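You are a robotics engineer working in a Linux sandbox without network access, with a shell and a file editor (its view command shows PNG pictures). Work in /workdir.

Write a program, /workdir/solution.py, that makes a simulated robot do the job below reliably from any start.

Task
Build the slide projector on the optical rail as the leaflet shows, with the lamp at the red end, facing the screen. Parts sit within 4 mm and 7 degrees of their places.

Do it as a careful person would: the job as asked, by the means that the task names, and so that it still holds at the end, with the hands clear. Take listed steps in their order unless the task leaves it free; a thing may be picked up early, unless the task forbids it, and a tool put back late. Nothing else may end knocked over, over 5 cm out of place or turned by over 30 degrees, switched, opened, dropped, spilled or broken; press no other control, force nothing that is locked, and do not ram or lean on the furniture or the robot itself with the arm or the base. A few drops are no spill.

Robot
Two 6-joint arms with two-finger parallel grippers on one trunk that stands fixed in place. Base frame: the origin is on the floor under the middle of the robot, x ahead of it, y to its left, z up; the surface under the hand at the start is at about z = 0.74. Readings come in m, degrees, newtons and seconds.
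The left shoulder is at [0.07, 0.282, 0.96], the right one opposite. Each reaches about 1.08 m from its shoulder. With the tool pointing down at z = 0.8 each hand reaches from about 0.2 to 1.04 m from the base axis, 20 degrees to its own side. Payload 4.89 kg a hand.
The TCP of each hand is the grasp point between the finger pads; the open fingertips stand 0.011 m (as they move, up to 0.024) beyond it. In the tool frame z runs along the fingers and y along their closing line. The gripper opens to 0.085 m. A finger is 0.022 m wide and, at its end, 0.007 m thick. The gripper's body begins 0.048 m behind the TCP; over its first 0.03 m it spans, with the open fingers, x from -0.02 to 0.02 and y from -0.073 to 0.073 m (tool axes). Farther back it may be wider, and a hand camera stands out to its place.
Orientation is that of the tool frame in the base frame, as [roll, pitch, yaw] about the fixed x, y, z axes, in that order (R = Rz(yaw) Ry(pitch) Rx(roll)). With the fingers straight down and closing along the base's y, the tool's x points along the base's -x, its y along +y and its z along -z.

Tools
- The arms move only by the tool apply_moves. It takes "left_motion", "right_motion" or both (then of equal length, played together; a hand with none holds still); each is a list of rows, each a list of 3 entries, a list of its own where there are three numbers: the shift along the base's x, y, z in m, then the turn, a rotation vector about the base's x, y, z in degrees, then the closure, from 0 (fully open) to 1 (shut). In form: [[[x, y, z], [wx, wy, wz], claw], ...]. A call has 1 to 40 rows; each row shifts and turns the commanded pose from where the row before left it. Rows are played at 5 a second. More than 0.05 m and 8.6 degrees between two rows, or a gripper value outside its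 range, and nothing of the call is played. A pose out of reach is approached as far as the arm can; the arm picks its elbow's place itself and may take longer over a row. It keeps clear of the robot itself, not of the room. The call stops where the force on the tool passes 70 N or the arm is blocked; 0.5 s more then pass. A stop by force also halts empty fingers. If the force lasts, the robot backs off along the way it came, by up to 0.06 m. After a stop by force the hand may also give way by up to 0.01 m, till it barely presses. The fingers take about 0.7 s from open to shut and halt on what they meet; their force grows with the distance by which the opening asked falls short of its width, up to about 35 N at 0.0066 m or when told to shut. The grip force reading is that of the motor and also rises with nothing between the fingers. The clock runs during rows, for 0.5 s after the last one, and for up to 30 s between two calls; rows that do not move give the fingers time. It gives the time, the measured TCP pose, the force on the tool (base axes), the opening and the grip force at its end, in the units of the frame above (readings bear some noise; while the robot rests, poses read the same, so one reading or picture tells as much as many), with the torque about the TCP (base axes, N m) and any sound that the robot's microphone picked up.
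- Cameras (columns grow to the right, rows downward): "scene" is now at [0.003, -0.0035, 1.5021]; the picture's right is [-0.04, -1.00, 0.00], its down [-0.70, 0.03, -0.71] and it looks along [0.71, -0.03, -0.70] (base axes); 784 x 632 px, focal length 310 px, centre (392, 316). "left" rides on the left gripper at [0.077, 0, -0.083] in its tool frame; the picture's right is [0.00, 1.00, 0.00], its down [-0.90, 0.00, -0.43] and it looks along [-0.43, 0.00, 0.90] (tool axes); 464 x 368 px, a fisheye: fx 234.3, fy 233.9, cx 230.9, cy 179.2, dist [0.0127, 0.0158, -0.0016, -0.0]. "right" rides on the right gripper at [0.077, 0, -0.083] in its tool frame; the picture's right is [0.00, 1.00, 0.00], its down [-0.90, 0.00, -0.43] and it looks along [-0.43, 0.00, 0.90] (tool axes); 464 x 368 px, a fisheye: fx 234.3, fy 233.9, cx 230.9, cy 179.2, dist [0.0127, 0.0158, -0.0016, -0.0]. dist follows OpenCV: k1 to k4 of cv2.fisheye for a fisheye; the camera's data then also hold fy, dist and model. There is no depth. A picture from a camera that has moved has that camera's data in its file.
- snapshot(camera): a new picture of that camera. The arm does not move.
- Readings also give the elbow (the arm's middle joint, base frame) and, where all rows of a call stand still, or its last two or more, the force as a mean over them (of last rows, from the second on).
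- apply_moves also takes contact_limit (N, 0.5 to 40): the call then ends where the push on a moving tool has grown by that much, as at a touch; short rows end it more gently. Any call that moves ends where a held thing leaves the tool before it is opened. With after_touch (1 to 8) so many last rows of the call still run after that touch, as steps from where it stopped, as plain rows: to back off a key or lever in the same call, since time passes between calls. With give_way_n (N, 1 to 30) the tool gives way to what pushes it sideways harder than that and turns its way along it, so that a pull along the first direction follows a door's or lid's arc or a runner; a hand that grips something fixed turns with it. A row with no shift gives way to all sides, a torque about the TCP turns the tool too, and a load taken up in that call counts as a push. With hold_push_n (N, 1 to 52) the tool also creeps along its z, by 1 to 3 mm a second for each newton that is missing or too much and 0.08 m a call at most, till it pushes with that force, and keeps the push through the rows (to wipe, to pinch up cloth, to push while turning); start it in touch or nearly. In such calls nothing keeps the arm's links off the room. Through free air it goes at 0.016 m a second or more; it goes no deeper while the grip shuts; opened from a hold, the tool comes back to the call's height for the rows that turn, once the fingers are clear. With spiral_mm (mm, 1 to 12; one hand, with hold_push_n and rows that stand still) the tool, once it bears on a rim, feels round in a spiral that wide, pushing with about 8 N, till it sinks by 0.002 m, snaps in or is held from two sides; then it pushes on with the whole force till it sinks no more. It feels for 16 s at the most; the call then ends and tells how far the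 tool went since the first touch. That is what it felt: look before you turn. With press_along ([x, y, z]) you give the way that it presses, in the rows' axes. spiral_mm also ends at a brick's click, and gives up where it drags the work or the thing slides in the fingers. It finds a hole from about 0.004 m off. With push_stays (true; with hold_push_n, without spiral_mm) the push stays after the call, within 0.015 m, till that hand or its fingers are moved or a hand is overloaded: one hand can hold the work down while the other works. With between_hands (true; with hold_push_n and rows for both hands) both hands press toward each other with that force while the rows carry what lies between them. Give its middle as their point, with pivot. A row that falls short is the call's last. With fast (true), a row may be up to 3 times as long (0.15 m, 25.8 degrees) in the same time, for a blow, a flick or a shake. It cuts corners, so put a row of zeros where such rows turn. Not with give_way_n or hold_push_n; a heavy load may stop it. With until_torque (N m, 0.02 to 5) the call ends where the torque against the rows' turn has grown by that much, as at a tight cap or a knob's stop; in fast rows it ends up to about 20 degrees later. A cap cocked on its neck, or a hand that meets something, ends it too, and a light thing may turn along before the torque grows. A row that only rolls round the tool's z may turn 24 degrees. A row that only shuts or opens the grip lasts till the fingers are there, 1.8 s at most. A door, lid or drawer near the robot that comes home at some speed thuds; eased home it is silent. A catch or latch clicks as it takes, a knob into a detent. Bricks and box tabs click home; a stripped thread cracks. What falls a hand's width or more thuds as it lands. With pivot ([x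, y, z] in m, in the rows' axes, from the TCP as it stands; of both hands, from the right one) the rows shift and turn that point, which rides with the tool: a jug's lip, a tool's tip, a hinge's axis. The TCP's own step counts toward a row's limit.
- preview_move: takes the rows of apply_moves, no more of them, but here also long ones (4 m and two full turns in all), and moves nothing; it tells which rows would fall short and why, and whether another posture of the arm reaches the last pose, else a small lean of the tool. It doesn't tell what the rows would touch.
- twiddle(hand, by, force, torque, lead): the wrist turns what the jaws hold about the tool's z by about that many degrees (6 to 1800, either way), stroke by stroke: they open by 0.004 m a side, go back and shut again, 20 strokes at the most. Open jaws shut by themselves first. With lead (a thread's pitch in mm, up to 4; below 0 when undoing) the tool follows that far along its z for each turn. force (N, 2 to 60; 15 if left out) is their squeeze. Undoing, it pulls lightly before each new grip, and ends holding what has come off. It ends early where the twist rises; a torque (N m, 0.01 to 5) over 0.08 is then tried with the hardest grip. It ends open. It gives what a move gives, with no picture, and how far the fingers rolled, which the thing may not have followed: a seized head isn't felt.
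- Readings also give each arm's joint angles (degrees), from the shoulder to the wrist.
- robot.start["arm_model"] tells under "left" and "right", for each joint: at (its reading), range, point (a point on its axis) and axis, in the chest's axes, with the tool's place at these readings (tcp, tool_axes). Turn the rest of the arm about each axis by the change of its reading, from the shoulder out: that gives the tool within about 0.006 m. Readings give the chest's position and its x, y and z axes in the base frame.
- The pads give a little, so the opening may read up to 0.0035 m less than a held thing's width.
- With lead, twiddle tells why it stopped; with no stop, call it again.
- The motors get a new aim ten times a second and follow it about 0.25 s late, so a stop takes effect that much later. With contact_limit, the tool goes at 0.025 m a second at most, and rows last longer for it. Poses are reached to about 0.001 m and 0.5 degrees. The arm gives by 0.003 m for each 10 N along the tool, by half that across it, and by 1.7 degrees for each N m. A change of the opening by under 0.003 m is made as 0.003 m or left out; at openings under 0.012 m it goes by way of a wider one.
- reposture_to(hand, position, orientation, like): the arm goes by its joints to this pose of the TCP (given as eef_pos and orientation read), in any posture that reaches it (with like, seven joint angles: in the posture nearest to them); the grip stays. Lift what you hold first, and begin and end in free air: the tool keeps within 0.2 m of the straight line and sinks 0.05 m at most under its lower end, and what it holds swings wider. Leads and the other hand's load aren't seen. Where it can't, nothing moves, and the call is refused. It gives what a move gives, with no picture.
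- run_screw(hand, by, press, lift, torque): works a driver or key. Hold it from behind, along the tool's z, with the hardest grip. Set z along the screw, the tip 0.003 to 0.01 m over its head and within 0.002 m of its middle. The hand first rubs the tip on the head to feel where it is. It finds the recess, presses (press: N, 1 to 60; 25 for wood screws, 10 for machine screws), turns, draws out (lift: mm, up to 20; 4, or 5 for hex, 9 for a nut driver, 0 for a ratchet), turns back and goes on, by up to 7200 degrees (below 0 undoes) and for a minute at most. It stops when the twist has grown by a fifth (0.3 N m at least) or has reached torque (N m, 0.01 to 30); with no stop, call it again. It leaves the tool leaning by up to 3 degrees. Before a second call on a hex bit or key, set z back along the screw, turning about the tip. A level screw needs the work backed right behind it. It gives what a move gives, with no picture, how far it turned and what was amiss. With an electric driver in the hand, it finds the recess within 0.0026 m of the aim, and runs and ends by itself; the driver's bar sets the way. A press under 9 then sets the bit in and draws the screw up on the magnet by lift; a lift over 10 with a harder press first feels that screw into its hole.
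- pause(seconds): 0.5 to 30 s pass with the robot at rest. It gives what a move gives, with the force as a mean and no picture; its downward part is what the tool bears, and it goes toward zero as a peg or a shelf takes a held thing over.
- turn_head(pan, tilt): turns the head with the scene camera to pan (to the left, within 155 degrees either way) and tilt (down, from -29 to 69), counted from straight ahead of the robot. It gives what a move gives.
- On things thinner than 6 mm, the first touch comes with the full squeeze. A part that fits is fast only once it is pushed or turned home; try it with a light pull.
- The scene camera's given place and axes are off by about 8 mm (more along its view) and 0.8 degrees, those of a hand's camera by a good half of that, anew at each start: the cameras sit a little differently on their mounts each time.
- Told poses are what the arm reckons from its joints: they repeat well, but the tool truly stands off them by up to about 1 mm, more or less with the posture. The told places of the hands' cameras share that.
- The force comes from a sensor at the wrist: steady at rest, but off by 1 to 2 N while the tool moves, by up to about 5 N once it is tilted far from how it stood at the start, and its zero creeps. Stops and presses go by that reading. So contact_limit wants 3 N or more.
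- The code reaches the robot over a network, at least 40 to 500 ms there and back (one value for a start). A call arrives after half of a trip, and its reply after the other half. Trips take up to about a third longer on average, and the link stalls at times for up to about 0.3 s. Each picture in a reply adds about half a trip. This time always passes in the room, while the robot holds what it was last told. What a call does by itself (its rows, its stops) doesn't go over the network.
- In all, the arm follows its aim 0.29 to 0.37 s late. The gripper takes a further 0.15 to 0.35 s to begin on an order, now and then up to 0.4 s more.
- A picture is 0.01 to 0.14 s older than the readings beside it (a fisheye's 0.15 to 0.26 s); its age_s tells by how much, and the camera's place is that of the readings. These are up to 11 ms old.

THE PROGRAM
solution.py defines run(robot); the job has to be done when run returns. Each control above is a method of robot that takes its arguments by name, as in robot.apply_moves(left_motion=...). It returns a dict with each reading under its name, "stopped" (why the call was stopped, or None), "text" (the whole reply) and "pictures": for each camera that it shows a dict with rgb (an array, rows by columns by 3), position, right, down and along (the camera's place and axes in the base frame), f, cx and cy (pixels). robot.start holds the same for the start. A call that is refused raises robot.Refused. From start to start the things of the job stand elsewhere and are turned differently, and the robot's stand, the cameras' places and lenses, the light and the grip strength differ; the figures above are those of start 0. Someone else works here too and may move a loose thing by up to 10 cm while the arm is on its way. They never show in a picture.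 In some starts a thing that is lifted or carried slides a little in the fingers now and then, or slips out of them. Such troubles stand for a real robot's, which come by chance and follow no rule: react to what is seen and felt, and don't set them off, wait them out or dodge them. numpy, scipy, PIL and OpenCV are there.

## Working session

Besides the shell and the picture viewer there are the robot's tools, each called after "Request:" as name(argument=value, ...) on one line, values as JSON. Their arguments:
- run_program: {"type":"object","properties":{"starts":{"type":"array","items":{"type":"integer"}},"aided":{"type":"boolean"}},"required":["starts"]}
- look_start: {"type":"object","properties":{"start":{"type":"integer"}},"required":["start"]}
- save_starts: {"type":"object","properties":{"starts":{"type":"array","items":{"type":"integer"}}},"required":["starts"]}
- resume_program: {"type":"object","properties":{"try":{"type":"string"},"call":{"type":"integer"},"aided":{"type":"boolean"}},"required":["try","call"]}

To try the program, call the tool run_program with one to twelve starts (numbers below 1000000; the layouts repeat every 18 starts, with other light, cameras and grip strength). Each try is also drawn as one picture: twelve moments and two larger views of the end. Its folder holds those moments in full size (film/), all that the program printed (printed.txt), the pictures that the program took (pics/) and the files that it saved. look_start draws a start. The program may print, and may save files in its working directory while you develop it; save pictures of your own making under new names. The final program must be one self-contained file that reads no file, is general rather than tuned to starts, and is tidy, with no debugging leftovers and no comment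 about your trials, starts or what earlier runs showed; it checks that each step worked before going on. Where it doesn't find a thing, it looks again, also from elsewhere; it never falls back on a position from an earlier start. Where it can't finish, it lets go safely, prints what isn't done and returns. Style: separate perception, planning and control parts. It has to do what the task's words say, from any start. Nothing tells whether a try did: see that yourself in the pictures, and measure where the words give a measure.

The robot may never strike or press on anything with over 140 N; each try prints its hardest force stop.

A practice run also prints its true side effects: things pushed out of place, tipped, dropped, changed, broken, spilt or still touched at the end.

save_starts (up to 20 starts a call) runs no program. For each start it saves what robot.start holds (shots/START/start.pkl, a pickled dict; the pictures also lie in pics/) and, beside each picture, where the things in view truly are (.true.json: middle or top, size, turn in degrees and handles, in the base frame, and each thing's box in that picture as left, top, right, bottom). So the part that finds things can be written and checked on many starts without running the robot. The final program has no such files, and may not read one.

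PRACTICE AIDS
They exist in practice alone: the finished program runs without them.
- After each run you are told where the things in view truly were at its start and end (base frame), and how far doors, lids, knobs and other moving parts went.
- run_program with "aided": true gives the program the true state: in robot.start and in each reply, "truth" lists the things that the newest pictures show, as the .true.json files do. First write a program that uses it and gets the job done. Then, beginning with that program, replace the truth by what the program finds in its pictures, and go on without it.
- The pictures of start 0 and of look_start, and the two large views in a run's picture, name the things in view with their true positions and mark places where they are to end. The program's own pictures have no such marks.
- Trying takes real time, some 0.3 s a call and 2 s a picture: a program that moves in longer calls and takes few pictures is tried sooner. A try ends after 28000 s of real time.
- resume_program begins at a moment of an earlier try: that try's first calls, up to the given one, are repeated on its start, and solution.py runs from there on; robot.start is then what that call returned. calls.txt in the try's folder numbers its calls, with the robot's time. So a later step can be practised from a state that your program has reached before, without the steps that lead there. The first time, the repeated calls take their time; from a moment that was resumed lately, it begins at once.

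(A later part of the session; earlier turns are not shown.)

```bash
cd /workdir && cat src/30_planning.py src/40_control.py
```

```text
# ======================================================================================
# Planning
# ======================================================================================

BACK_OFF = 0.055        # from a grip along the tool, for coming and going
LIFT = 0.04             # out of a stand
HOVER = 0.014           # of a part over the mouth of its socket or slot
TRAVEL_Z = TABLE_Z + 0.165


@dataclass(frozen=True)
class Slack:
    """How strained the arm may be, and how little room the fingers may have."""
    strain: float
    gap: float


EASY, TIGHT, LAST = Slack(1.0, 1.8 * MM), Slack(1.25, 0.3 * MM), Slack(1.4, -MM)


def backed(tools, distance=BACK_OFF):
    return tools @ pose(-Z * distance)


def raised(tools, height):
    return pose(Z * height) @ tools


def rest_pose(hand):
    return pose((0.42, 0.45 * SIDE[hand], TABLE_Z + 0.39), FINGERS_DOWN)


def looking_at(target, azimuth, elevation, distance, roll=0):
    """Tool pose, or poses, with the target in the free middle of the hand camera's picture."""
    axes = turn(Z, 90 + azimuth) @ turn(X, 90 + elevation) @ turn(Z, roll)
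    eye = target - axes[..., 2] * np.asarray(distance)[..., None]
    return pose(eye, axes @ turn(X, -8)) @ inverse(CAMERA_ON_TOOL)


def opening_for(width):
    return min(FULL_OPENING, width + 16 * MM)


@dataclass
class Grips:
    """Ways to hold a part: the tool's pose in the part's frame, the width and a cost."""
    tool: np.ndarray
    width: np.ndarray
    cost: np.ndarray

    def __getitem__(self, chosen):
        return Grips(self.tool[chosen], self.width[chosen], self.cost[chosen])

    def __len__(self):
        return np.size(self.cost)

    def __add__(self, other):
        return Grips(*map(np.concatenate, zip(vars(self).values(), vars(other).values()))).costing(0)

    def costing(self, extra):
        """Those that remain possible with the extra cost, cheapest first."""
        cost = self.cost + extra
        return Grips(self.tool, self.width, cost)[np.argsort(cost)[:np.isfinite(cost).sum()]]

    def gaps(self, frames, obstacles, opened):
        """Room round the hand for each grip, with the tool at the matching frame."""
        result = np.zeros(len(self))
        for width in np.unique(self.width):
            body = hand_body(round((opening_for(width) if opened else width + MM) / MM))
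            result[self.width == width] = body.gaps(frames[self.width == width], obstacles, 12 * MM)
        return result

    def with_room(self, part_pose, obstacles, opened, back, least):
        gaps = self.gaps(backed(part_pose @ self.tool, back), obstacles, opened)
        return self.costing(np.where(gaps < least, np.inf, 0.3 * ramp(gaps, least + 4 * MM, least)))


@lru_cache(maxsize=None)
def grips_on(shape):
    """All pinches in which the pads meet opposite faces; a wide contact near the weight is cheap."""
    pad = lattice(np.linspace(-10.3, 10.3, 14), [0], np.linspace(-36.7, -0.7, 25)) * MM
    centres, halves = shape.solids.frames[:, :3, 3], shape.solids.halves
    found, tip_places = [], np.array([(0, 0, 1.2), (0, 0, 5), (0, 0, 11), (-10.2, 0, 0.9), (10.2, 0, 0.9)]) * MM
    for (axis, spot), tip_place in itertools.product(shape.spots, tip_places):
        closing = np.eye(3)[axis]
        axes = turn(closing, np.arange(0, 360, 10)) @ np.roll(np.eye(3), axis - 1, 0)
        tips = pose(np.array(spot) * MM, axes) @ pose(tip_place)
        touched = carry(tips, pad)
        covered = (np.abs(touched[:, :, None] - centres) * (1 - closing) <= halves).all(-1)
        high = np.where(covered, (centres + halves)[:, axis], -1).max(-1)
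        low = np.where(covered, (centres - halves)[:, axis], 1).min(-1)
        for tip, points, top, bottom in zip(tips, touched, high, low):
            contact = (top > top.max() - 1e-4) & (bottom < bottom.min() + 1e-4)
            width = top.max() - bottom.min()
            if not 0 < width < FULL_OPENING - 4 * MM or contact.sum() < 3:
                continue
            spread = np.linalg.norm(pad[contact].std(0))
            lever = np.linalg.norm(points[contact].mean(0) - shape.mass_centre)
            cost = (3.2 * MM / spread) ** 2 * (1 + lever / 0.06) + (lever / 0.05) ** 2
            cost += ramp(-pad[contact, 2].mean(), 14 * MM, 24 * MM) + ramp(width, 0.07, FULL_OPENING)
            tool = pose(closing * (top.max() + bottom.min()) / 2) @ backed(tip, tip_reach(width))
            if contact.sum() >= 12 or lever < 5 * MM:
                found += [(tool, round(width, 4), cost), (tool @ HALF_TURN, round(width, 4), cost)]
    grips = Grips(*map(np.array, zip(*found)))
    grips = grips[grips.gaps(grips.tool, shape, False) > 0]
    for back in (0, BACK_OFF / 3, BACK_OFF * 2 / 3):
        grips = grips[grips.gaps(backed(grips.tool, back), shape, True) > EASY.gap]
    return grips


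@dataclass
class Site:
    """Where a part is taken up or set down, and how far it travels straight up from there."""
    shape: Shape
    pose: np.ndarray
    rise: float
    obstacles: Body


class Planner:
    def __init__(self, world):
        self.world = world

    # ---- what is in the way

    def surroundings(self, without=None, floor=TRAY_Z + 7 * MM):
        """The table, the things on it, and the unsurveyed space to both sides of the kit."""
        rows = [(450, 2000, -2000, 2000, 0, floor / MM, "")]
        if self.world.bench is not None:
            for side, corner in zip((-1, 1), self.world.bench):
                rows += [(200, 2000, corner[1] / MM + side * out, side * 2000, 0, TABLE_Z / MM + height, "")
                         for out, height in ((105, 175), (165, 310))]
        bodies = [t.shape.at(t.pose) for t in self.world.resting() if t is not without]
        return sum(bodies, Body(Solids.from_table(rows), np.zeros((0, 3))))

    def laden(self, hand):
        """The hand with what it holds, in its tool frame."""
        held = [t.shape.at(t.pose) for t in self.world.held(hand)]
        return sum(held, hand_body(round(self.world.openings[hand] / MM)))

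    def limb(self, hand, tool=None):
        tool = self.world.tools[hand] if tool is None else tool
        return self.laden(hand).at(tool) + Body(self.world.arms[hand].solids(tool), np.zeros((0, 3)))

    def arm_gaps(self, hand, tools, obstacles):
        arm = self.world.arms[hand]
        return obstacles.solids.clearance(arm.spine(arm.solve(tools)), 0.1).min(-1) - arm.RADIUS

    def gaps(self, hand, tools, obstacles):
        return np.minimum(self.laden(hand).gaps(tools, obstacles), self.arm_gaps(hand, tools, obstacles))

    def effort(self, hand, waypoints, limit):
        """Cost of passing through each series of tool poses (poses, series, 4, 4); infinite if out of reach."""
        arm, waypoints = self.world.arms[hand], np.array(waypoints)
        joints = arm.solve(waypoints)
        strain = arm.strain(joints).max(0)
        lean = 1 + waypoints[0, ..., 2, 2]
        possible = (strain < limit) & (np.ptp(joints[..., 5], axis=0) < 90)
        return np.where(possible, 1.5 * strain ** 2 + 0.7 * lean + 0.15 * abs(joints[0, ..., 5]) / 180, np.inf)

    # ---- grips

    def source(self, thing):
        lowest = carry(thing.pose, thing.shape.points)[:, 2].min()
        floor = min(max(lowest, TABLE_Z), TRAY_Z) - EASY.gap + 0.2 * MM
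        return Site(thing.shape, thing.pose, LIFT, self.surroundings(thing, floor))

    def seats(self, step):
        seat, obstacles = self.world.seat_of(step), self.surroundings(self.world.things[step.part])
        return [Site(step.shape, seat @ facing, step.depth * MM + HOVER, obstacles) for facing in step.shape.facings]

    def usable(self, hand, grips, sites, count, slack):
        """The cheapest grips with which the hand can work at all the sites."""
        for site in sites:
            tools = site.pose @ grips.tool
            tips = tools[:, 2, 3] + tools[:, 2, 2] * tip_reach(grips.width) - 11 * MM * abs(tools[:, 2, 0])
            grips = grips.costing(self.effort(hand, [tools, backed(tools), raised(tools, site.rise)], slack.strain)
                                  + ramp(tips, TRAY_Z + 10 * MM, TRAY_Z))
        found, least = grips[:0], slack.gap
        for first in range(0, len(grips), 120):
            batch = grips[first:first + 120]
            for site in sites:
                for back in (0, BACK_OFF):
                    batch = batch[self.arm_gaps(hand, backed(site.pose @ batch.tool, back), site.obstacles) > 4 * least]
                batch = batch.with_room(site.pose, site.obstacles, False, 0, least)
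                batch = batch.with_room(raised(site.pose, site.rise), site.obstacles, False, 0, least)
                for back in (0, BACK_OFF / 3, BACK_OFF):
                    batch = batch.with_room(site.pose, site.obstacles, True, back, least + back / 10)
            found += batch
            if len(found) >= count:
                break
        return found

    def present_grip(self, thing):
        return Grips(inverse(thing.pose)[None], np.array([thing.width]), np.zeros(1))

    def seat_for(self, step):
        """The pose at which the held part can be seated without another grip, or None."""
        thing = self.world.things[step.part]
        options = [(grip.cost, site.pose) for site in self.seats(step)
                   for grip in self.usable(thing.hand, self.present_grip(thing), [site], 1, LAST)]
        return min(options, key=lambda option: option[0])[1] if options else None

    def next_grip(self, step, failed, slack):
        """The next hand and grip on the part's way to its seat, with as few hand-overs as will do, or None."""
        thing, seats = self.world.things[step.part], self.seats(step)
        grips, options = grips_on(thing.shape), []
        for tool in failed:
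            alike = np.abs(grips.tool - tool)[:, :3].max(1) < [np.inf, np.inf, 0.3, 0.012]
            grips = grips.costing(3.0 * alike.all(1))
        if thing.hand:
            starts = {thing.hand: self.present_grip(thing)}
        else:
            source = self.source(thing)
            for hand, seat in itertools.product(HANDS, seats):
                options += [(g.cost, hand, g) for g in self.usable(hand, grips, [source, seat], 20, slack)[:1]]
            if any(cost < 7 for cost, _, _ in options):
                return min(options, key=lambda option: option[0])[1:]
            starts = {hand: self.usable(hand, grips, [source], 200, slack) for hand in HANDS}
        ends = {hand: sum((self.usable(hand, grips, [seat], 120, slack) for seat in seats), grips[:0])
                for hand in HANDS}
        for twice in (False, True):
            for hand, firsts in starts.items():
                seconds, lasts = (grips.costing(0)[:1500], ends[hand]) if twice else (ends[OTHER[hand]], None)
                for cost, first, second in self.chains(thing, hand, firsts, seconds, lasts):
                    options.append((cost + 3, OTHER[hand], second) if thing.hand else (cost + 3, hand, first))
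            if options:
                return min(options, key=lambda option: option[0])[1:]
        return None

    def chains(self, thing, hand, firsts, seconds, lasts):
        """The best way to pass the part from a first grip to a second and, with lasts, back again."""
        if not len(firsts) or (lasts is not None and not len(lasts)):
            return []
        found = []
        for second in seconds:
            partners = [self.partners(second, firsts)]
            if lasts is not None and len(partners[0]):
                partners.append(self.partners(second, lasts))
            if all(map(len, partners)):
                found.append((second.cost + sum(p.cost[0] for p in partners), second, [p[0] for p in partners]))
            if len(found) >= 25:
                break
        best = []
        for cost, second, partners in sorted(found, key=lambda chain: chain[0]):
            meetings = [self.meeting(thing, {hand: grip, OTHER[hand]: second}) for grip in partners]
            if all(meetings):
                best.append((cost + sum(effort for effort, _ in meetings) / 2, partners[0], second))
            if len(best) >= 3:
                break
        return best

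    @staticmethod
    def partners(grip, others, least=5 * MM):
        """Those of the other grips that leave room for this one on the same part."""
        opposed = others.tool[:, :3, 2] @ grip.tool[:3, 2]
        others = others.costing(np.where(opposed < 0.65 - 40 * least, ramp(opposed, -0.3, 0.45), np.inf))
        shut = hand_body(round(grip.width / MM)).at(grip.tool)
        opened = hand_body(round(opening_for(grip.width) / MM))
        for first in range(0, len(others), 30):
            batch = others[first:first + 30].with_room(np.eye(4), shut, False, 0, least)
            for back in (0, BACK_OFF / 3, BACK_OFF):
                batch = batch.with_room(np.eye(4), shut, True, back, least)
                batch = batch.with_room(np.eye(4), opened.at(backed(grip.tool, back)), False, 0, least)
            if len(batch):
                return batch
        return others[:0]

    def meeting(self, thing, grips):
        """Effort and pose of the part, over the table, at which both hands can have their grips on it."""
        low, high = self.world.bench
        places = lattice(low[0] + np.array([0.01, 0.07]), (low[1] + high[1]) / 2 + np.array([-0.1, 0, 0.1]),
                         TRAVEL_Z + np.array([0.03, 0.09]))
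        attitudes = Rotation.random(1500, random_state=1).as_matrix()
        poses = pose(places[:, None], attitudes).reshape(-1, 4, 4) @ pose(-thing.shape.middle)
        effort = np.zeros(len(poses))
        for hand, grip in grips.items():
            effort += self.effort(hand, [poses @ grip.tool, backed(poses @ grip.tool)], 0.8)
            order = np.argsort(effort)[:np.isfinite(effort).sum()]
            poses, effort = poses[order], effort[order]
        obstacles = self.surroundings(thing)
        for cost, place in zip(effort[:60], poses):
            tools = {hand: place @ grip.tool for hand, grip in grips.items()}
            if all(self.meets_freely(hand, tools, obstacles) for hand in HANDS):
                return cost, place
        return None

    def meets_freely(self, hand, tools, obstacles):
        own, other = np.array([tools[hand], backed(tools[hand])]), tools[OTHER[hand]]
        body = hand_body(round(FULL_OPENING / MM))
        obstacles += Body(self.world.arms[OTHER[hand]].solids(other), np.zeros((0, 3)))
        return min(*body.gaps(own, obstacles), *self.arm_gaps(hand, own, obstacles + body.at(other))) > 0.02

    def cheapest_free(self, hand, tools, cost, least):
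        """The cheapest of the tool poses at which the hand and its load have room, or None."""
        cost = cost + self.effort(hand, [tools, raised(tools, LIFT)], EASY.strain)
        tools = tools[np.argsort(cost)[:np.isfinite(cost).sum()]]
        obstacles = self.surroundings() + self.limb(OTHER[hand], rest_pose(OTHER[hand]))
        for first in range(0, len(tools), 100):
            batch = tools[first:first + 100]
            for tool in batch[self.gaps(hand, batch, obstacles) > least]:
                return tool
        return None

    def waiting_pose(self, hand):
        """Where a hand is out of the way. With a load it stays over the table."""
        if not self.world.held(hand):
            return rest_pose(hand)
        low, high = self.world.bench
        place = (low[0], (high if hand == "left" else low)[1] - 0.04 * SIDE[hand], TRAVEL_Z + 0.06)
        heights = np.arange(0, 0.15, 0.02)
        tool = self.cheapest_free(hand, pose(place + np.outer(heights, Z), FINGERS_DOWN), 30 * heights, 0.02)
        return rest_pose(hand) if tool is None else tool

    def laying_pose(self, thing):
        """Tool pose with the held thing lying as flat as may be, just above a free spot of the table."""
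        low, high = self.world.bench
        x, y, yaw, lean, roll = lattice(low[0] + np.arange(0, 0.25, 0.06), np.linspace(low[1], high[1], 15),
                                        (-45, 0, 45), np.arange(0, 81, 10), (-90, 0, 90, 180)).T
        axes = turn(Z, yaw) @ turn(Y, -lean) @ FINGERS_DOWN @ turn(Z, roll)
        lowest = carry(pose(axes=axes) @ thing.pose, thing.shape.points)[..., 2].min(1)
        weight = carry(pose(axes=axes) @ thing.pose, thing.shape.mass_centre[None])[:, 0, 2] - lowest
        tools = pose(np.column_stack([x, y, TRAY_Z + 0.025 - lowest]), axes)
        return self.cheapest_free(thing.hand, tools, 150 * weight, 0.0175)

    # ---- looking

    def viewpoints(self, hand, targets, eyes=(), ranges=(0.17, 0.21, 0.26, 0.32), other_tools=None, ignoring=()):
        """Tool poses, best first, from which the hand's camera sees the targets from a new side."""
        centre = targets.mean(0)
        azimuth, elevation, roll, distance = lattice(np.arange(0, 360, 15), (25, 38, 51, 64, 77),
                                                     np.arange(-90, 91, 30), ranges).T
        tools = looking_at(centre, azimuth, elevation, distance, roll)
        cameras = tools @ CAMERA_ON_TOOL
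        sights = unit(centre - cameras[:, :3, 3])
        cost = self.effort(hand, [tools], 0.9) + 1.5 * (distance / ranges[0]) + 0.3 * (roll / 90) ** 2
        cost += 0.5 * ((elevation - 48) / 25) ** 2
        for eye in eyes:
            cost += 3 * (sights @ unit(centre - eye)) ** 4
        other_tools = [self.world.tools[OTHER[hand]]] if other_tools is None else other_tools
        other_hand = hand_solids(self.world.openings[OTHER[hand]]).at(other_tools[0])
        hiding = sum((t.shape.solids.at(t.pose) for t in self.world.resting() if t not in ignoring),
                     other_hand + self.world.arms[OTHER[hand]].solids(other_tools[0]))
        obstacles = sum((self.limb(OTHER[hand], tool) for tool in other_tools), self.surroundings())
        order, free = np.argsort(cost)[:np.isfinite(cost).sum()], []
        for first in range(0, len(order), 60):
            batch = order[first:first + 60]
            free += list(batch[self.gaps(hand, tools[batch], obstacles) > 0.025])
            if len(free) >= 80:
                break
        for k in free:
            rays = targets - cameras[k, :3, 3]
            met_at = hiding.cast(cameras[k, :3, 3], unit(rays))[0]
            cost[k] += 6 * np.mean(met_at < np.linalg.norm(rays, axis=1) - 3 * MM)
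        return tools[sorted(free, key=cost.__getitem__)]

    # ---- paths

    def route(self, hand, goal):
        """Tool poses along a free path to the goal, or None. It keeps high and over the table where it can."""
        arm, ends = self.world.arms[hand], np.array([self.world.tools[hand], goal])
        obstacles = self.surroundings() + self.limb(OTHER[hand])
        end_gaps = self.gaps(hand, ends, obstacles)
        if arm.strain(arm.solve(goal)) > LAST.strain or end_gaps[1] < -8 * MM:
            return None
        stops = self.stops(hand, ends)
        costs = np.abs(stops[:, None] - stops).max(2) * 0.004 + 0.04
        legs = {}
        while len(legs) < 400:
            impatience = np.full(costs.shape, 1.02 ** len(legs))
            impatience[tuple(np.array(list(legs), int).reshape(-1, 2).T)] = 1
            reached, before = dijkstra(costs * impatience, indices=0, return_predecessors=True)
            if np.isinf(reached[1]):
                break
            chain = [1]
            while chain[0]:
                chain.insert(0, before[chain[0]])
            pairs = list(zip(chain, chain[1:]))
            untried = [pair for pair in pairs if pair not in legs]
            if not untried:
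                return np.concatenate([legs[pair] for pair in pairs])
            a, b = untried[-(len(legs) % 2)]
            legs[a, b] = leg = self.swept(arm, stops[a], stops[b])
            from_ends = np.linalg.norm(leg[:, None, :3, 3] - ends[:, :3, 3], axis=2)
            wanted = np.minimum(0.015, (end_gaps - 3 * MM + from_ends / 8).min(1))
            free = all((self.gaps(hand, leg[::n], obstacles) > wanted[::n]).all() for n in (5, 1))
            costs[a, b] += self.path_cost(hand, leg) if free else np.inf
        return None

    def stops(self, hand, ends):
        """Joint angles of the two ends, of places above and behind them, and of places scattered between."""
        arm = self.world.arms[hand]
        home = unit((arm.base @ arm.mirror[:3, :3] - ends[:, :3, 3]) * [1, 1, 0])
        steps = ((0, 0), (0.05, 0), (0.05, 0.04), (0.1, 0.01), (0.1, 0.07), (0.15, 0.13), (0.22, 0.2))
        near = arm.solve(np.concatenate([pose(Z * up + home * back) @ ends for up, back in steps] + [backed(ends)]))
        rest, chance = arm.solve(rest_pose(hand)), np.random.default_rng(0)
        shares = chance.uniform(0, 1, (2, 30, 2)).repeat(3, axis=2)
        between = near[0] + shares[0] * (near[1] - near[0])
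        stops = np.vstack([near, between + shares[1] * (rest - between), rest])
        return stops[arm.strain(stops) <= max(1.15, *arm.strain(near[:2]))]

    @staticmethod
    def swept(arm, start, end):
        """Tool poses in small steps along a straight line between joint angles."""
        tools = arm.forward(np.linspace(start, end, 9))[0]
        shift = np.linalg.norm(np.diff(tools[:, :3, 3], axis=0), axis=1).max()
        swing = np.linalg.norm(np.diff(tools[:, :3, :3], axis=0), axis=(1, 2)).max() / np.sqrt(2)
        return arm.forward(np.linspace(start, end, 2 + int(8 * max(shift / 0.012, swing / (4 * DEG))))[1:])[0]

    def path_cost(self, hand, path):
        held = self.world.held(hand)
        marks = np.vstack([0.02 * Z, CAMERA_ON_TOOL[:3, 3] * 1.2, *(carry(t.pose, t.shape.points) for t in held)])
        lowest = carry(path, marks)[1:, :, 2].min(1)
        steps = np.diff(path[:, :3, 3], axis=0)
        cost = len(path) * 0.002 + 4 * np.linalg.norm(steps[:, :2], axis=1) @ ramp(lowest, TRAVEL_Z, TRAVEL_Z - 0.08)
        if held:
            cost += 0.1 * ramp(path[:, 0, 3] - self.world.bench[0][0], -0.02, -0.1).sum()
        return cost

# ======================================================================================
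# Control
# ======================================================================================

EMPTY = 0.4 * MM        # shut fingers that read less hold nothing


class Setback(Exception):
    """Something did not go as planned; the step is taken up again from what is seen then."""


class Control:
    def __init__(self, robot, world, planner):
        self.robot, self.world, self.planner, self.reply = robot, world, planner, robot.start
        self.claws = {hand: 0.0 for hand in HANDS}
        self.cameras = {hand: Camera() for hand in HANDS}

    def play(self, hand, path, **limits):
        """Move the tool through the poses, one row for each. Returns why it stopped early, or None."""
        for first in range(0, len(path), 40):
            poses = np.array([self.world.tools[hand], *path[first:first + 40]])
            shifts = np.diff(poses[:, :3, 3], axis=0)
            turns = Rotation.from_matrix(poses[1:, :3, :3] @ poses[:-1, :3, :3].transpose(0, 2, 1))
            rows = [[shift.round(6).tolist(), swing.round(4).tolist(), self.claws[hand]]
                    for shift, swing in zip(shifts, turns.as_rotvec(degrees=True))]
            try:
                self.reply = self.robot.apply_moves(**{f"{hand}_motion": rows}, **limits)
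            except self.robot.Refused as refusal:
                raise Setback(f"a move was refused: {refusal}") from refusal
            self.world.note(self.reply)
            self.check_loads()
            if self.reply["stopped"]:
                return self.reply["stopped"]
            distance, angle = apart(self.world.tools[hand], poses[-1])
            if distance > 8 * MM or angle > 4:
                return "it fell short"
        return None

    def check_loads(self):
        for thing in self.world.things.values():
            if thing.hand and self.world.openings[thing.hand] < EMPTY:
                thing.hand = thing.pose = None
                raise Setback(f"the {thing.name} slipped out of the fingers")

    def follow(self, hand, path, **limits):
        """Travel a finely stepped path: slowly at its ends, several steps to a row between them."""
        chosen, last = [], self.world.tools[hand]
        for k, tool in enumerate(path[:-1]):
            distance, angle = apart(last, path[k + 1])
            if distance > min(0.038, 0.012 + 0.003 * min(k, len(path) - 2 - k)) or angle > 8.3:
                chosen.append(last := tool)
        stopped = self.play(hand, chosen + [path[-1]] * 3, **limits)
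        if stopped:
            raise Setback(f"the {hand} arm stopped on its way: {stopped}")

    def way_to(self, hand, goal):
        path = self.planner.route(hand, goal)
        if path is None:
            raise Setback(f"the {hand} arm has no free way")
        return path

    def travel(self, hand, goal):
        self.follow(hand, self.way_to(hand, goal))

    def approach(self, hand, goal):
        """Travel to a goal among the things: look ahead shortly before it, then feel the way in."""
        path = self.way_to(hand, goal)
        far = np.flatnonzero(np.linalg.norm(path[:, :3, 3] - goal[:3, 3], axis=1) > 0.06)
        if len(far):
            self.follow(hand, path[:far[-1] + 1])
            path = path[far[-1] + 1:]
            for thing in misplaced(self.world.kit(), [self.look(hand)], self.world.known()):
                raise Setback(f"the {thing.name} is no longer where it was")
        self.follow(hand, path, contact_limit=10)

    def park(self, hand):
        goal = self.planner.waiting_pose(hand)
        if apart(self.world.tools[hand], goal)[0] > 0.01:
            self.travel(hand, goal)
        self.open_fully(hand)

    def open_fully(self, hand):
        if self.claws[hand] and not self.world.held(hand):
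            self.set_opening(hand, FULL_OPENING)

    def withdraw(self):
        """Get both hands out of the way, whichever can go first."""
        for hand in 2 * sorted(HANDS, key=lambda h: len(self.world.held(h))):
            with suppress(Setback):
                self.park(hand)

    def straight(self, hand, goal, pace=10 * MM, **limits):
        start = self.world.tools[hand]
        distance, angle = apart(start, goal)
        shares = np.linspace(0, 1, 2 + int(max(distance / pace, angle / 3)))[1:]
        line = [start @ small_move(difference(start, goal) * share) for share in shares]
        return self.play(hand, line + [goal] * 2, **limits)

    def set_opening(self, hand, opening):
        self.claws[hand] = float(np.clip(1 - opening / FULL_OPENING, 0, 1))
        self.play(hand, [self.world.tools[hand]] * 3)

    def look(self, hand):
        return View(self.cameras[hand], self.robot.snapshot(camera=hand)["pictures"][hand], self.world)

    def pinch(self, hand, tool, width):
        """Close in on the tool pose and shut the fingers. If they do not find that width, back off again."""
        self.straight(hand, backed(tool, BACK_OFF - 8 * MM))
        self.straight(hand, tool, 4 * MM, contact_limit=5)
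        if apart(self.world.tools[hand], tool)[0] < 2.5 * MM:
            self.set_opening(hand, 0)
            log('grasp', hand, width, self.world.openings[hand], self.reply[f'{hand}_force'], self.reply[f"{hand}_gripper_force"])
            if max(EMPTY, width - 4.5 * MM) < self.world.openings[hand] < width + 3 * MM:
                return True
            self.set_opening(hand, opening_for(width))
        self.straight(hand, backed(tool))
        return False

    def let_go(self, hand, width):
        self.set_opening(hand, opening_for(width))
        self.straight(hand, backed(self.world.tools[hand]))

    def lay_down(self, thing):
        """Lower the held thing till it touches the table, and let go of it there."""
        hand, tool = thing.hand, self.planner.laying_pose(thing)
        if tool is None:
            raise Setback(f"there is no free spot for the {thing.name}")
        self.travel(hand, raised(tool, LIFT))
        self.straight(hand, raised(tool, -0.035), 3 * MM, contact_limit=4)
        thing.pose, thing.hand = self.world.pose_of(thing), None
        self.let_go(hand, max(thing.width, self.world.openings[hand]))
```

```bash
cd /workdir && cat src/50_job.py dev/hook.py dev/util.py dev/plan_test.py; ls runs
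```

```text
# ======================================================================================
# Job
# ======================================================================================

STANDING = trust((0.01, 0.01, 0.002), (1, 1, 10))
ANYHOW = trust(0.01, 15)
SEEN = 0.6              # share of an outline that has to be found
# Where the left camera looks (x, y), its azimuth, elevation and range; the right one is mirrored.
FIRST_SWEEP = ((0.82, 0.33, 0, 50, 0.42), (1.0, 0.03, -8, 33, 0.56), (0.83, 0.33, 55, 55, 0.4),
               (0.86, 0.04, -60, 52, 0.4), (0.85, 0.3, -45, 65, 0.42))
SECOND_SWEEP = ((0.75, 0.4, 20, 80, 0.42), (1.0, 0.35, 25, 45, 0.45), (0.72, 0.1, -20, 80, 0.38),
                (0.98, 0.1, -35, 50, 0.4))


class Lookout:
    """Moves the cameras to where they can tell where things are."""

    def __init__(self, world, planner, control):
        self.world, self.planner, self.control = world, planner, control

    # ---- the whole table

    def sweep(self, stations):
        views = []
        self.control.withdraw()
        for hand in HANDS:
            for x, y, azimuth, elevation, distance in () if self.world.held(hand) else stations:
                target = np.array([x, y * SIDE[hand], TABLE_Z + 0.02])
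                if self.take_viewpoint(hand, [looking_at(target, azimuth * SIDE[hand], elevation, distance)]):
                    views.append(self.control.look(hand))
            self.control.park(hand)
        if not views:
            raise Setback("no camera can get over the table")
        return views

    def first_survey(self):
        """Find the kit, and learn on it how the cameras sit on their mounts."""
        world, views = self.world, self.sweep(FIRST_SWEEP)
        for thing in world.things.values():
            thing.pose = None
            others = world.known() + stands_of(world.known())
            guesses = guesses_on_table(thing, views, others, upright=True)
            thing.pose = levelled(thing) if best_fit(thing, guesses, STANDING, views, others) > 0.5 else None
        fit(dict.fromkeys(world.kit(), STANDING), views, world.known() + stands_of(world.kit()), calibrate=True)
        self.survey(views)
        self.require(world.things["rail"])
        for hand in HANDS:
            views += self.circle(hand, [world.things["rail"]], 3)
        support = fit(dict.fromkeys(world.kit(), trust(5 * MM, 3)), views, world.known(), calibrate=True)
        log('calibrated', [c.mount[:3, 3] / MM for c in self.control.cameras.values()], [round(share_found(s), 2) for s in support.values()])
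        for t in world.kit(): check(world, t, 'first')

    def survey(self, views=None):
        """Check all resting things in a sweep over the table, and search for those that are not in place."""
        views = views or self.sweep(FIRST_SWEEP)
        if self.take_stock(views):
            self.take_stock(views + self.sweep(SECOND_SWEEP))
        self.note_stands()
        if self.world.kit():
            self.world.mark_bench()

    def take_stock(self, views):
        """Bring the places of the resting things up to date. Returns those that are still missing."""
        world, rail = self.world, self.world.things["rail"]
        placed = [thing for thing in world.things.values() if thing.pose is not None and not thing.hand]
        for thing in misplaced(placed, views, world.known() + stands_of(placed)):
            thing.pose = None
        for thing in (world.things["leaflet"], rail):
            if thing.pose is None:
                self.search(thing, views)
        for step in STEPS:
            thing = world.things[step.part]
            if thing.pose is None and world.things[step.base].pose is not None:
                thing.pose = world.seat_of(step)
                if not self.confirm(thing, views, trust(2 * MM, 3)):
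                    thing.pose = None
        for step in STEPS:
            if world.things[step.part].pose is None:
                world.done.discard(step)
                self.search(world.things[step.part], views)
        return [thing for thing in world.things.values() if thing.pose is None]

    def search(self, thing, views):
        others = self.world.resting() + stands_of(self.world.kit())
        share = best_fit(thing, guesses_on_table(thing, views, others, upright=True), STANDING, views, others)
        if share < 0.75 and thing.shape.stand:
            guesses = [thing.pose, *guesses_on_table(thing, views, others, upright=False)]
            share = best_fit(thing, guesses, ANYHOW, views, others)
        log('search', thing.name, share)
        check(self.world, thing, 'search')
        if share < (0.4 if thing.shape is LEAFLET else SEEN):
            thing.pose = None

    def note_stands(self):
        """Remember the stands as obstacles. Those for posts are at the four corners of a rectangle."""
        world = self.world
        for stand in stands_of(world.kit()):
            world.fixtures = [old for old in world.fixtures if apart(old.pose, stand.pose)[0] > 0.03] + [stand]
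        corners = [stand.pose for stand in world.fixtures if stand.shape is POST_STAND]
        if len(corners) == 3:
            a, b, c = max(itertools.permutations(corners), key=lambda order: apart(*order[:2])[0])
            world.fixtures.append(Thing("stand", POST_STAND, pose((b - c)[:3, 3]) @ a))

    @staticmethod
    def require(thing):
        if thing.pose is None:
            raise Setback(f"the {thing.name} is not to be seen")

    # ---- single things

    def confirm(self, thing, views, information, needed=SEEN):
        """Refine the thing's pose if the views show it there."""
        before = thing.pose
        support = fit({thing: information}, views, self.world.known())[thing]
        log('confirm', thing.name, support.sum(0), round(share_found(support), 2), np.round(np.array(apart(before, thing.pose)) * [1000, 1], 1))
        if share_found(support) < needed:
            thing.pose = before
        return thing.pose is not before

    def take_viewpoint(self, hand, tools):
        for tool in tools[:20:4]:
            path = self.planner.route(hand, tool)
            if path is not None:
                self.control.follow(hand, path)
                return True
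        return False

    def marks_on(self, things):
        return np.vstack([carry(self.world.pose_of(thing), thing.shape.points[::3]) for thing in things])

    def circle(self, hand, things, count):
        """Close views of the things from different sides."""
        self.control.park(OTHER[hand])
        self.control.open_fully(hand)
        views = []
        for _ in range(count):
            tools = self.planner.viewpoints(hand, self.marks_on(things), [v.eye for v in views], ignoring=things)
            if self.take_viewpoint(hand, tools):
                views.append(self.control.look(hand))
        return views

    def inspect(self, thing):
        """Measure a resting thing from near by."""
        self.require(thing)
        hand = "left" if self.world.middle_of(thing)[1] > 0 else "right"
        views = self.circle(hand, [thing], 2 if stands_of([thing]) else 3)
        if not views or not self.confirm(thing, views, trust(3 * MM, 4)):
            thing.pose = None
            raise Setback(f"the {thing.name} is no longer where it was")
        if thing.shape.stand is MOUNT_STAND:
            thing.pose = right_way_up(thing, views)
        check(self.world, thing, 'inspect')

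    def measure_held(self, thing, bases=()):
        """Measure with both cameras how the thing sits in the fingers, and the things that it has to meet."""
        views = [self.control.look(hand) for hand in HANDS]
        trusts = {base: trust(1.5 * MM, 1) for base in bases}
        trusts[thing] = trust((5 * MM, MM, 5 * MM), (1.5, 10, 1.5), thing.pose[:3, :3].T)
        before = {t: t.pose for t in trusts}
        best_fit(thing, [thing.pose, *guesses_in_hand(thing, views)], trusts[thing], views, self.world.resting())
        support = fit(trusts, views, self.world.known(), 6)
        log('held', thing.name, {t.name: s.astype(int).tolist() for t, s in support.items()}, np.round(difference(inverse(before[thing]), inverse(thing.pose)) * np.repeat([1000, 57.3], 3), 1))
        for t in trusts: check(self.world, t, 'held')
        for unseen in (t for t in trusts if share_found(support[t]) < SEEN):
            for t, t.pose in before.items():
                pass
            raise Setback(f"the {unseen.name} is no longer where it was")

    def check_assembly(self):
        """Measure all parts on the rail from both sides. Returns whether each sits in its seat."""
        world, kit = self.world, self.world.kit()
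        views = [view for hand in HANDS for view in self.circle(hand, kit, 2)]
        support = fit(dict.fromkeys(kit, trust(MM, 1)), views, world.known())
        for step in STEPS:
            log('final', step.part, np.round(np.array(world.misfit(step)) * [1000, 1], 1), support[world.things[step.part]].sum(0))
            if world.judge(step) and share_found(support[world.things[step.part]]) < 0.5:
                world.done.discard(step)
        return len(world.done) == len(STEPS)


class Job:
    SETBACKS_PER_STEP = 8

    def __init__(self, robot):
        self.world = World(robot.start)
        self.planner = Planner(self.world)
        self.control = Control(robot, self.world, self.planner)
        self.lookout = Lookout(self.world, self.planner, self.control)
        self.failed_grips = {step: [] for step in STEPS}

    def run(self):
        for hand in HANDS:
            tool = self.world.tools[hand]
            self.control.straight(hand, raised(tool, rest_pose(hand)[2, 3] - tool[2, 3]), 0.025)
        checked = self.assemble()
        self.clear_hands()
        missing = [step.part for step in STEPS if step not in self.world.done]
        if missing:
            print("Not done, not in place:", ", ".join(missing))
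        else:
            print("The projector is built." if checked else "Not done: the last check of the projector.")

    def assemble(self):
        """Take the steps in order. After a setback, look over the table again before going on."""
        setbacks, look_round = Counter(), self.lookout.first_survey
        while max(setbacks.values(), default=0) < self.SETBACKS_PER_STEP:
            try:
                if look_round:
                    look_round()
                    look_round = None
                step = self.next_step()
                log('=====', step and step.part)
                if step:
                    self.carry_out(step, start_over=setbacks[step] % 3 == 2)
                elif self.lookout.check_assembly():
                    return True
                else:
                    raise Setback("the last check found a part out of its seat")
            except Setback as setback:
                print("Setback:", setback)
                log('SETBACK', setback)
                setbacks[self.next_step()] += 1
                look_round = look_round or self.lookout.survey
        return False

    def next_step(self):
        waiting = [step for step in STEPS if step not in self.world.done]
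        return waiting[0] if waiting else None

    def clear_hands(self):
        for hand in HANDS:
            for thing in self.world.held(hand):
                self.control.withdraw()
                with suppress(Setback):
                    self.control.lay_down(thing)
        self.control.withdraw()

    def carry_out(self, step, start_over):
        world, thing = self.world, self.world.things[step.part]
        for held in world.held("left") + world.held("right"):
            if start_over or held is not thing:
                self.control.lay_down(held)
                raise Setback(f"the {held.name} had to be put down")
        self.lookout.require(world.things[step.base])
        if not thing.hand:
            self.lookout.inspect(thing)
            if world.judge(step):
                return
            self.pick(step)
        for _ in range(4):
            seat = self.planner.seat_for(step)
            if seat is None:
                self.hand_over(step)
            elif self.insert(step, seat):
                return
        raise Setback(f"the {thing.name} does not get to its seat")

    def choose_grip(self, step):
        for slack in (EASY, TIGHT):
            choice = self.planner.next_grip(step, self.failed_grips[step], slack)
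            if choice:
                log('grip', choice[0], choice[1].width, choice[1].tool[:3, 2], choice[1].tool[:3, 3], choice[1].cost, slack)
                return choice
        raise Setback(f"no grip leads the {step.part} to its seat")

    def take(self, step, hand, grip):
        """Close in on the part from the backed-off pose and pinch it."""
        thing = self.world.things[step.part]
        place = self.world.pose_of(thing)
        if not self.control.pinch(hand, place @ grip.tool, grip.width):
            self.failed_grips[step].append(grip.tool)
            raise Setback(f"the fingers did not close on the {thing.name} as they should")
        thing.pose, thing.hand, thing.width = inverse(self.world.tools[hand]) @ place, hand, grip.width

    def pick(self, step):
        thing, control = self.world.things[step.part], self.control
        hand, grip = self.choose_grip(step)
        control.park(OTHER[hand])
        control.set_opening(hand, opening_for(grip.width))
        control.approach(hand, backed(thing.pose @ grip.tool))
        view = control.look(hand)
        if misplaced([thing], [view], self.world.known()):
            raise Setback(f"the {thing.name} is no longer where it was")
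        self.lookout.confirm(thing, [view], trust(0.7 * MM, 0.7))
        self.take(step, hand, grip)
        control.straight(hand, raised(self.world.tools[hand], LIFT), 5 * MM)

    def hand_over(self, step):
        thing, control = self.world.things[step.part], self.control
        giver, width = thing.hand, thing.width
        taker, grip = self.choose_grip(step)
        _, place = self.planner.meeting(thing, {giver: self.planner.present_grip(thing)[0], taker: grip})
        control.park(taker)
        control.travel(giver, place @ inverse(thing.pose))
        control.set_opening(taker, opening_for(grip.width))
        control.travel(taker, backed(place @ grip.tool))
        self.lookout.measure_held(thing)
        if len(self.planner.partners(grip, self.planner.present_grip(thing), 0)):
            self.take(step, taker, grip)
            control.let_go(giver, width)
            control.park(giver)

    def insert(self, step, seat):
        """Bring the held part over its seat and push it home. Returns False if it is still in the hand."""
        world, control = self.world, self.control
        thing, base = world.things[step.part], world.things[step.base]
        hand, observer, depth = thing.hand, OTHER[thing.hand], step.depth * MM
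        on_base = inverse(base.pose) @ seat

        def tool_at(height):
            return base.pose @ on_base @ pose(Z * height) @ inverse(thing.pose)

        def height_left():
            return difference(base.pose @ on_base, world.pose_of(thing))[2]

        control.park(observer)
        control.approach(hand, tool_at(depth + HOVER))
        mouth = carry(seat, lattice((-0.012, 0.012), np.linspace(-0.02, 0.02, 5), [depth]))
        self.lookout.take_viewpoint(observer, self.planner.viewpoints(
            observer, np.vstack([self.lookout.marks_on([thing]), mouth]), [(tool_at(depth) @ CAMERA_ON_TOOL)[:3, 3]],
            other_tools=[world.tools[hand], tool_at(0), backed(tool_at(0))]))
        for height in (depth + 7 * MM, depth + 4 * MM):
            self.lookout.measure_held(thing, [base])
            if self.planner.seat_for(step) is None:
                return False
            control.straight(hand, tool_at(height), 4 * MM)
        for force in (6, 14):
            stopped = control.straight(hand, tool_at(-2 * MM), 2 * MM, contact_limit=force)
            log('insert', bool(stopped), difference(base.pose @ on_base, world.pose_of(thing)) * np.repeat([1000, 57.3], 3), control.reply[f'{hand}_force'])
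            if not 2.5 * MM < height_left() < depth - 6 * MM:
                break
        if height_left() > depth / 2:
            control.straight(hand, raised(world.tools[hand], depth + HOVER - height_left()), 5 * MM)
            return False
        thing.pose, thing.hand = world.pose_of(thing), None
        control.let_go(hand, thing.width)
        if not (self.lookout.confirm(thing, [control.look(h) for h in HANDS], trust(MM, 1)) and world.judge(step)):
            control.withdraw()
            self.lookout.inspect(thing)
        log('seated', world.misfit(step))
        check(world, thing, 'seated')
        if not world.judge(step):
            raise Setback(f"the {thing.name} does not sit in its seat")
        control.park(observer)
        control.park(hand)
        return True


def run(robot):
    Job(robot).run()


# ---- development recorder
import pickle as _pk, time as _tm, traceback as _tb
np.set_printoptions(precision=4, suppress=True, linewidth=170)
class _Rec:
    def __init__(s, robot):
        s._r = robot; s.start = robot.start; s.Refused = robot.Refused; s.log = [('start', {}, robot.start)]
    def __getattr__(s, name):
        def call(**kw):
            _state()
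            r = getattr(s._r, name)(**kw); s.log.append((name, kw, r))
            if r.get('stopped') or 'reach' in r['text'] or 'sound' in r['text'].lower():
                log('   ', name, 'stopped:', [l for l in r['text'].split('\n') if not l.startswith(('left', 'right', 'chest', 'head', 'time'))])
            return r
        return call
_NAMES = {'rail': 'optical rail', 'lamp': 'projector lamp', 'first holder': 'slot holder', 'second holder': 'slot holder', 'screen': 'projection screen', 'colour filter': 'colour filter', 'arrow slide': 'arrow slide', 'lens': 'mounted lens'}
_LOG = []
def log(*a): _LOG.append(f'#{len(REC.log) - 1} ' + ' '.join(str(x) for x in a))
def check(world, thing, tag):
    for n, kw, r in REC.log[::-1][:40]:
        if n == 'snapshot':
            T = [t for t in r.get('truth', []) if t['name'] == _NAMES.get(thing.name)]
            if T:
                t = min(T, key=lambda t: np.linalg.norm(world.middle_of(thing) - t['centre'])); P = world.pose_of(thing)
                return log('      err', tag, thing.name, ((world.middle_of(thing) - t['centre']) * 1000).round(1), 'yaw', round(np.degrees(np.arctan2(P[1, 0], P[0, 0])), 1), t['yaw'], 'tilt', round(np.degrees(np.arccos(min(1, P[2, 2]))), 1), t['tilt'])
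_ST = []
_init = Job.__init__
def _new(s, robot):
    global JOB
    _init(s, robot); JOB = s
Job.__init__ = _new
def _state():
    w = JOB.world
    _ST.append(dict(things={n: (t.pose, t.hand, t.width) for n, t in w.things.items()}, fix=[(t.shape is POST_STAND, t.pose) for t in w.fixtures], bench=w.bench, tools=dict(w.tools), open=dict(w.openings), cams={h: (c.mount, c.grey) for h, c in JOB.control.cameras.items()}))
_run = run
def run(robot):
    global REC
    REC = rec = _Rec(robot); t = _tm.process_time()
    try: _run(rec)
    except Exception: print(_tb.format_exc())
    finally:
        print('calls', len(rec.log), 'pics', sum(l[0] == 'snapshot' for l in rec.log), 'cpu', round(_tm.process_time() - t), 'time', [l[2]['time'] for l in rec.log if 'time' in l[2]][-1])
        open('log.txt', 'w').write('\n'.join(_LOG) + '\n')
        _state(); _pk.dump(_ST, open('states.pkl', 'wb'))
        _pk.dump(rec.log, open('rec.pkl', 'wb'))
import sys,glob,pickle,json,time,types,numpy as np,cv2
sys.path.insert(0,'/workdir/dev')
np.set_printoptions(precision=4,suppress=True,linewidth=170)
S=types.ModuleType('S'); sys.modules['S']=S
_src=''.join(open(f).read() for f in sorted(glob.glob('/workdir/src/*.py')))
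open('/tmp/S_all.py','w').write(_src)
exec(compile(_src,'/tmp/S_all.py','exec'),S.__dict__)
from S import *
from ortho import hs,vs
def toolpose(r,h): return pose(r[h+'_eef_pos'],Rotation.from_euler('xyz',r[h+'_orientation'],degrees=True).as_matrix())
def overlay(view,things,sc=3,others=(),crop=True,reach=2,size=None):
    scene=sum((t.shape.solids.at(view.pose_of(t)) for t in {*things,*others}),view.robot_solids)
    O=[outline_of(t.shape,view.pose_of(t),view,scene) for t in things]
    O=[o for o in O if len(o.gain)]
    H,W=view.rgb.shape[:2]; lo=np.array([0,0]);hi=np.array([W,H])
    if crop and O:
        P=np.concatenate([o.pixels for o in O]); lo=np.maximum(P.min(0)-15,0).astype(int); hi=np.minimum(P.max(0)+15,hi).astype(int)
    if size: sc=size/max(hi-lo)
    im=cv2.resize((np.clip(view.rgb[lo[1]:hi[1],lo[0]:hi[0],::-1],0,1)**.8*255).astype(np.uint8),None,fx=sc,fy=sc,interpolation=cv2.INTER_CUBIC)
    for o in O:
        off,cl=find_edges(view,o,reach)
        for p,f,c in zip(o.pixels,off,cl):
            q=((p-lo+.5)*sc-.5)*16
            cv2.circle(im,(int(q[0]),int(q[1])),16,(0,255,0) if c>.3 and abs(f)<.6 else (0,255,255) if c>.3 and abs(f)<1.2 else (255,0,255),-1,cv2.LINE_AA,4)
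    return im[::-1,::-1].copy()
NAMES={'optical rail':'rail','projector lamp':'lamp','slot holder':'first holder','projection screen':'screen','colour filter':'colour filter','arrow slide':'arrow slide','mounted lens':'lens'}
def truth_world(s):
    st=pickle.load(open(f'/workdir/shots/{s}/start.pkl','rb')); w=World(st)
    for t in json.load(open(f'/workdir/shots/{s}/pics/000_scene.true.json'))['things']:
        if t['name'] in NAMES:
            th=w.things[NAMES[t['name']]]
            if th.pose is not None: th=w.things['second holder']
            R=turn(Z,t['yaw'])
            if t['tilt']>45:
                R=turn(Z,t['yaw']+180)@np.array([[0,0,-1],[0,-1,0],[-1,0,0.]]) if t['foot_top_z'][1]<.805 else R@turn(X,90)@turn(Z,10)
            th.pose=pose(np.array(t['centre'])-R@th.shape.middle,R)
            if t['tilt']<45 and th.shape.stand: w.fixtures.append(Thing('stand',th.shape.stand,th.pose))
    T=w.things
    if T['lamp'].pose[2,2]<.5: w.fixtures.append(Thing('stand',POST_STAND,T['first holder'].pose+T['second holder'].pose-T['screen'].pose))
    w.mark_bench(); return w,st

def load_views(run):
    L=pickle.load(open(f'/workdir/runs/{run}/rec.pkl','rb')); w=World(L[0][2]); cams={h:Camera() for h in HANDS}; V=[]
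    for k,(n,kw,r) in enumerate(L[1:]):
        if n=='snapshot': v=View(cams[kw['camera']],r['pictures'][kw['camera']],w); v.call=k+1; v.hand=kw['camera']; v.truth=r.get('truth'); v.grey=v.camera.grey; V.append(v)
        elif 'left_eef_pos' in r: w.note(r)
    return w,V
def show(v): return (np.clip(v.rgb[::-1,::-1,::-1],0,1)*255).astype(np.uint8)
def classes(v):
    im=np.full(v.rgb.shape,.45)
    for c,col in dict(white=(1,1,1),black=(0,0,0),red=(0,0,1),blue=(1,0,0),green=(0,1,0),yellow=(0,1,1)).items():
        v.votes(np.zeros((1,1,3)),c); a=v.maps[c][...,:1]; im=im*(1-a)+a*col
    im=im*v.clear[...,None]+(1-v.clear[...,None])*(.3,.1,.3)
    return (im[::-1,::-1]*255).astype(np.uint8)
def grid(ims,n): return vs([hs(ims[i:i+n]) for i in range(0,len(ims),n)])
class Stop(BaseException): pass
class Fake:
    class Refused(Exception): pass
    def __init__(s,run,upto): s.L=pickle.load(open(f'/workdir/runs/{run}/rec.pkl','rb')); s.start=s.L[0][2]; s.k=0; s.upto=min(upto,len(s.L)-1)
    def __getattr__(s,n):
        def call(**kw):
            if s.k>=s.upto: raise Stop
            s.k+=1
            if s.L[s.k][0]!=n: print('diverged at',s.k); raise Stop
            return s.L[s.k][2]
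        return call
S.log=lambda *a:None; S.check=lambda *a:None
def state(run,call):
    """world as the program knew it just before making call+1"""
    L=pickle.load(open(f'/workdir/runs/{run}/rec.pkl','rb')); ST=pickle.load(open(f'/workdir/runs/{run}/states.pkl','rb'))
    f=Fake(run,10**9); f.k=call; j=Job(f); w=j.world; d=ST[min(call,len(ST)-1)]
    for n,(p,h,wd) in d['things'].items(): t=w.things[n]; t.pose,t.hand,t.width=p,h,wd
    w.fixtures=[Thing('stand',POST_STAND if k else MOUNT_STAND,p) for k,p in d['fix']]; w.bench=d['bench']; w.tools=d['tools']; w.openings=d['open']
    for h in HANDS: j.control.cameras[h].mount,j.control.cameras[h].grey=d['cams'][h]
    return j
from util import *
def desc(g): 
    z=g.tool[:3,2]; return f"w{g.width*1000:.0f} z{np.round(z,1)} c{g.cost:.1f}".replace('  ',' ').replace('. ','')
t=time.time();print([len(grips_on(s.shape)) for s in STEPS],time.time()-t)
for s in eval(sys.argv[1]):
    w,st=truth_world(s); P=Planner(w)
    for h in HANDS:
        a=w.arms[h];q=a.solve(w.tools[h]); assert abs(a.forward(q)[0]-w.tools[h]).max()<1e-6 and abs(q-np.delete(st[h+'_joint angles'],2)).max()<1
        r=P.route(h,rest_pose(h)); assert r is not None; w.tools[h]=rest_pose(h)
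    out=[];t0=time.time()
    def go(h,T,tag):
        t1=time.time();r=P.route(h,T)
        if time.time()-t1>1.5: out.append(f'(slow {tag} {time.time()-t1:.1f})')
        if r is None:
            a=w.arms[h];E=np.array([w.tools[h],T]);q=a.solve(E)
            out.append(f'\n NOROUTE {tag} {h} {q.round(0).tolist()} strain {a.strain(q)} env {P.gaps(h,E,P.surroundings())} other {P.gaps(h,E,P.limb(OTHER[h]))}\n')
        w.tools[h]=T
    for step in STEPS:
        th=w.things[step.part]; out.append('\n   '+step.part+':' if len(sys.argv)>2 else '|')
        for it in range(4):
            if th.hand:
                seat=P.seat_for(step)
                if seat is not None:
                    h=th.hand;T=seat@inverse(th.pose); H=raised(T,step.depth*MM+HOVER)
                    go(h,H,'hover')
                    vp=P.viewpoints(OTHER[h],carry(H@th.pose,th.shape.points[::5]),[(H@CAMERA_ON_TOOL)[:3,3]],other_tools=[H,T,backed(T)])
                    if not len(vp): out.append('NOVIEW')
                    else: go(OTHER[h],vp[0],'view')
                    th.hand=None;th.pose=seat;w.tools[h]=backed(T);w.openings[h]=opening_for(th.width)
                    for k in (OTHER[h],h): go(k,rest_pose(k),'rest'); w.openings[k]=.085
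                    break
            r=P.next_grip(step,[],EASY) or P.next_grip(step,[],TIGHT)
            if r is None: out.append('NOGRIP'); th.hand=None; th.pose=w.seat_of(step); break
            h,g=r; out.append(h[0].upper()+(' '+desc(g) if len(sys.argv)>2 else f'{g.width*1000:.0f}/{np.degrees(np.arccos(-g.tool[2,2])):.0f}/{g.cost:.1f}'))
            if th.hand:
                m=P.meeting(th,{th.hand:P.present_grip(th)[0],h:g})[1]; o=th.hand
                go(o,m@inverse(th.pose),'meet'); w.openings[h]=opening_for(g.width); go(h,backed(m@g.tool),'take'); w.tools[h]=m@g.tool
                w.tools[o]=backed(w.tools[o]); w.openings[o]=opening_for(th.width)
                th.hand=h;th.pose=inverse(g.tool);th.width=w.openings[h]=g.width; go(o,rest_pose(o),'leave'); w.openings[o]=.085
            else:
                w.openings[h]=opening_for(g.width);go(h,backed(th.pose@g.tool),'pick'); w.tools[h]=raised(th.pose@g.tool,LIFT)
                th.hand=h;th.pose=inverse(g.tool);th.width=w.openings[h]=g.width
    print(s,' '.join(out),f'{time.time()-t0:.0f}s',flush=True)
002_start2
003_start2
004_start11
007_start13
008_start36
008_start37
008_start38
008_start39
008_start42
008_start44
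008_start46
008_start47
008_start48
008_start52
008_start53
009_start9
010_start0
010_start2
010_start9
```

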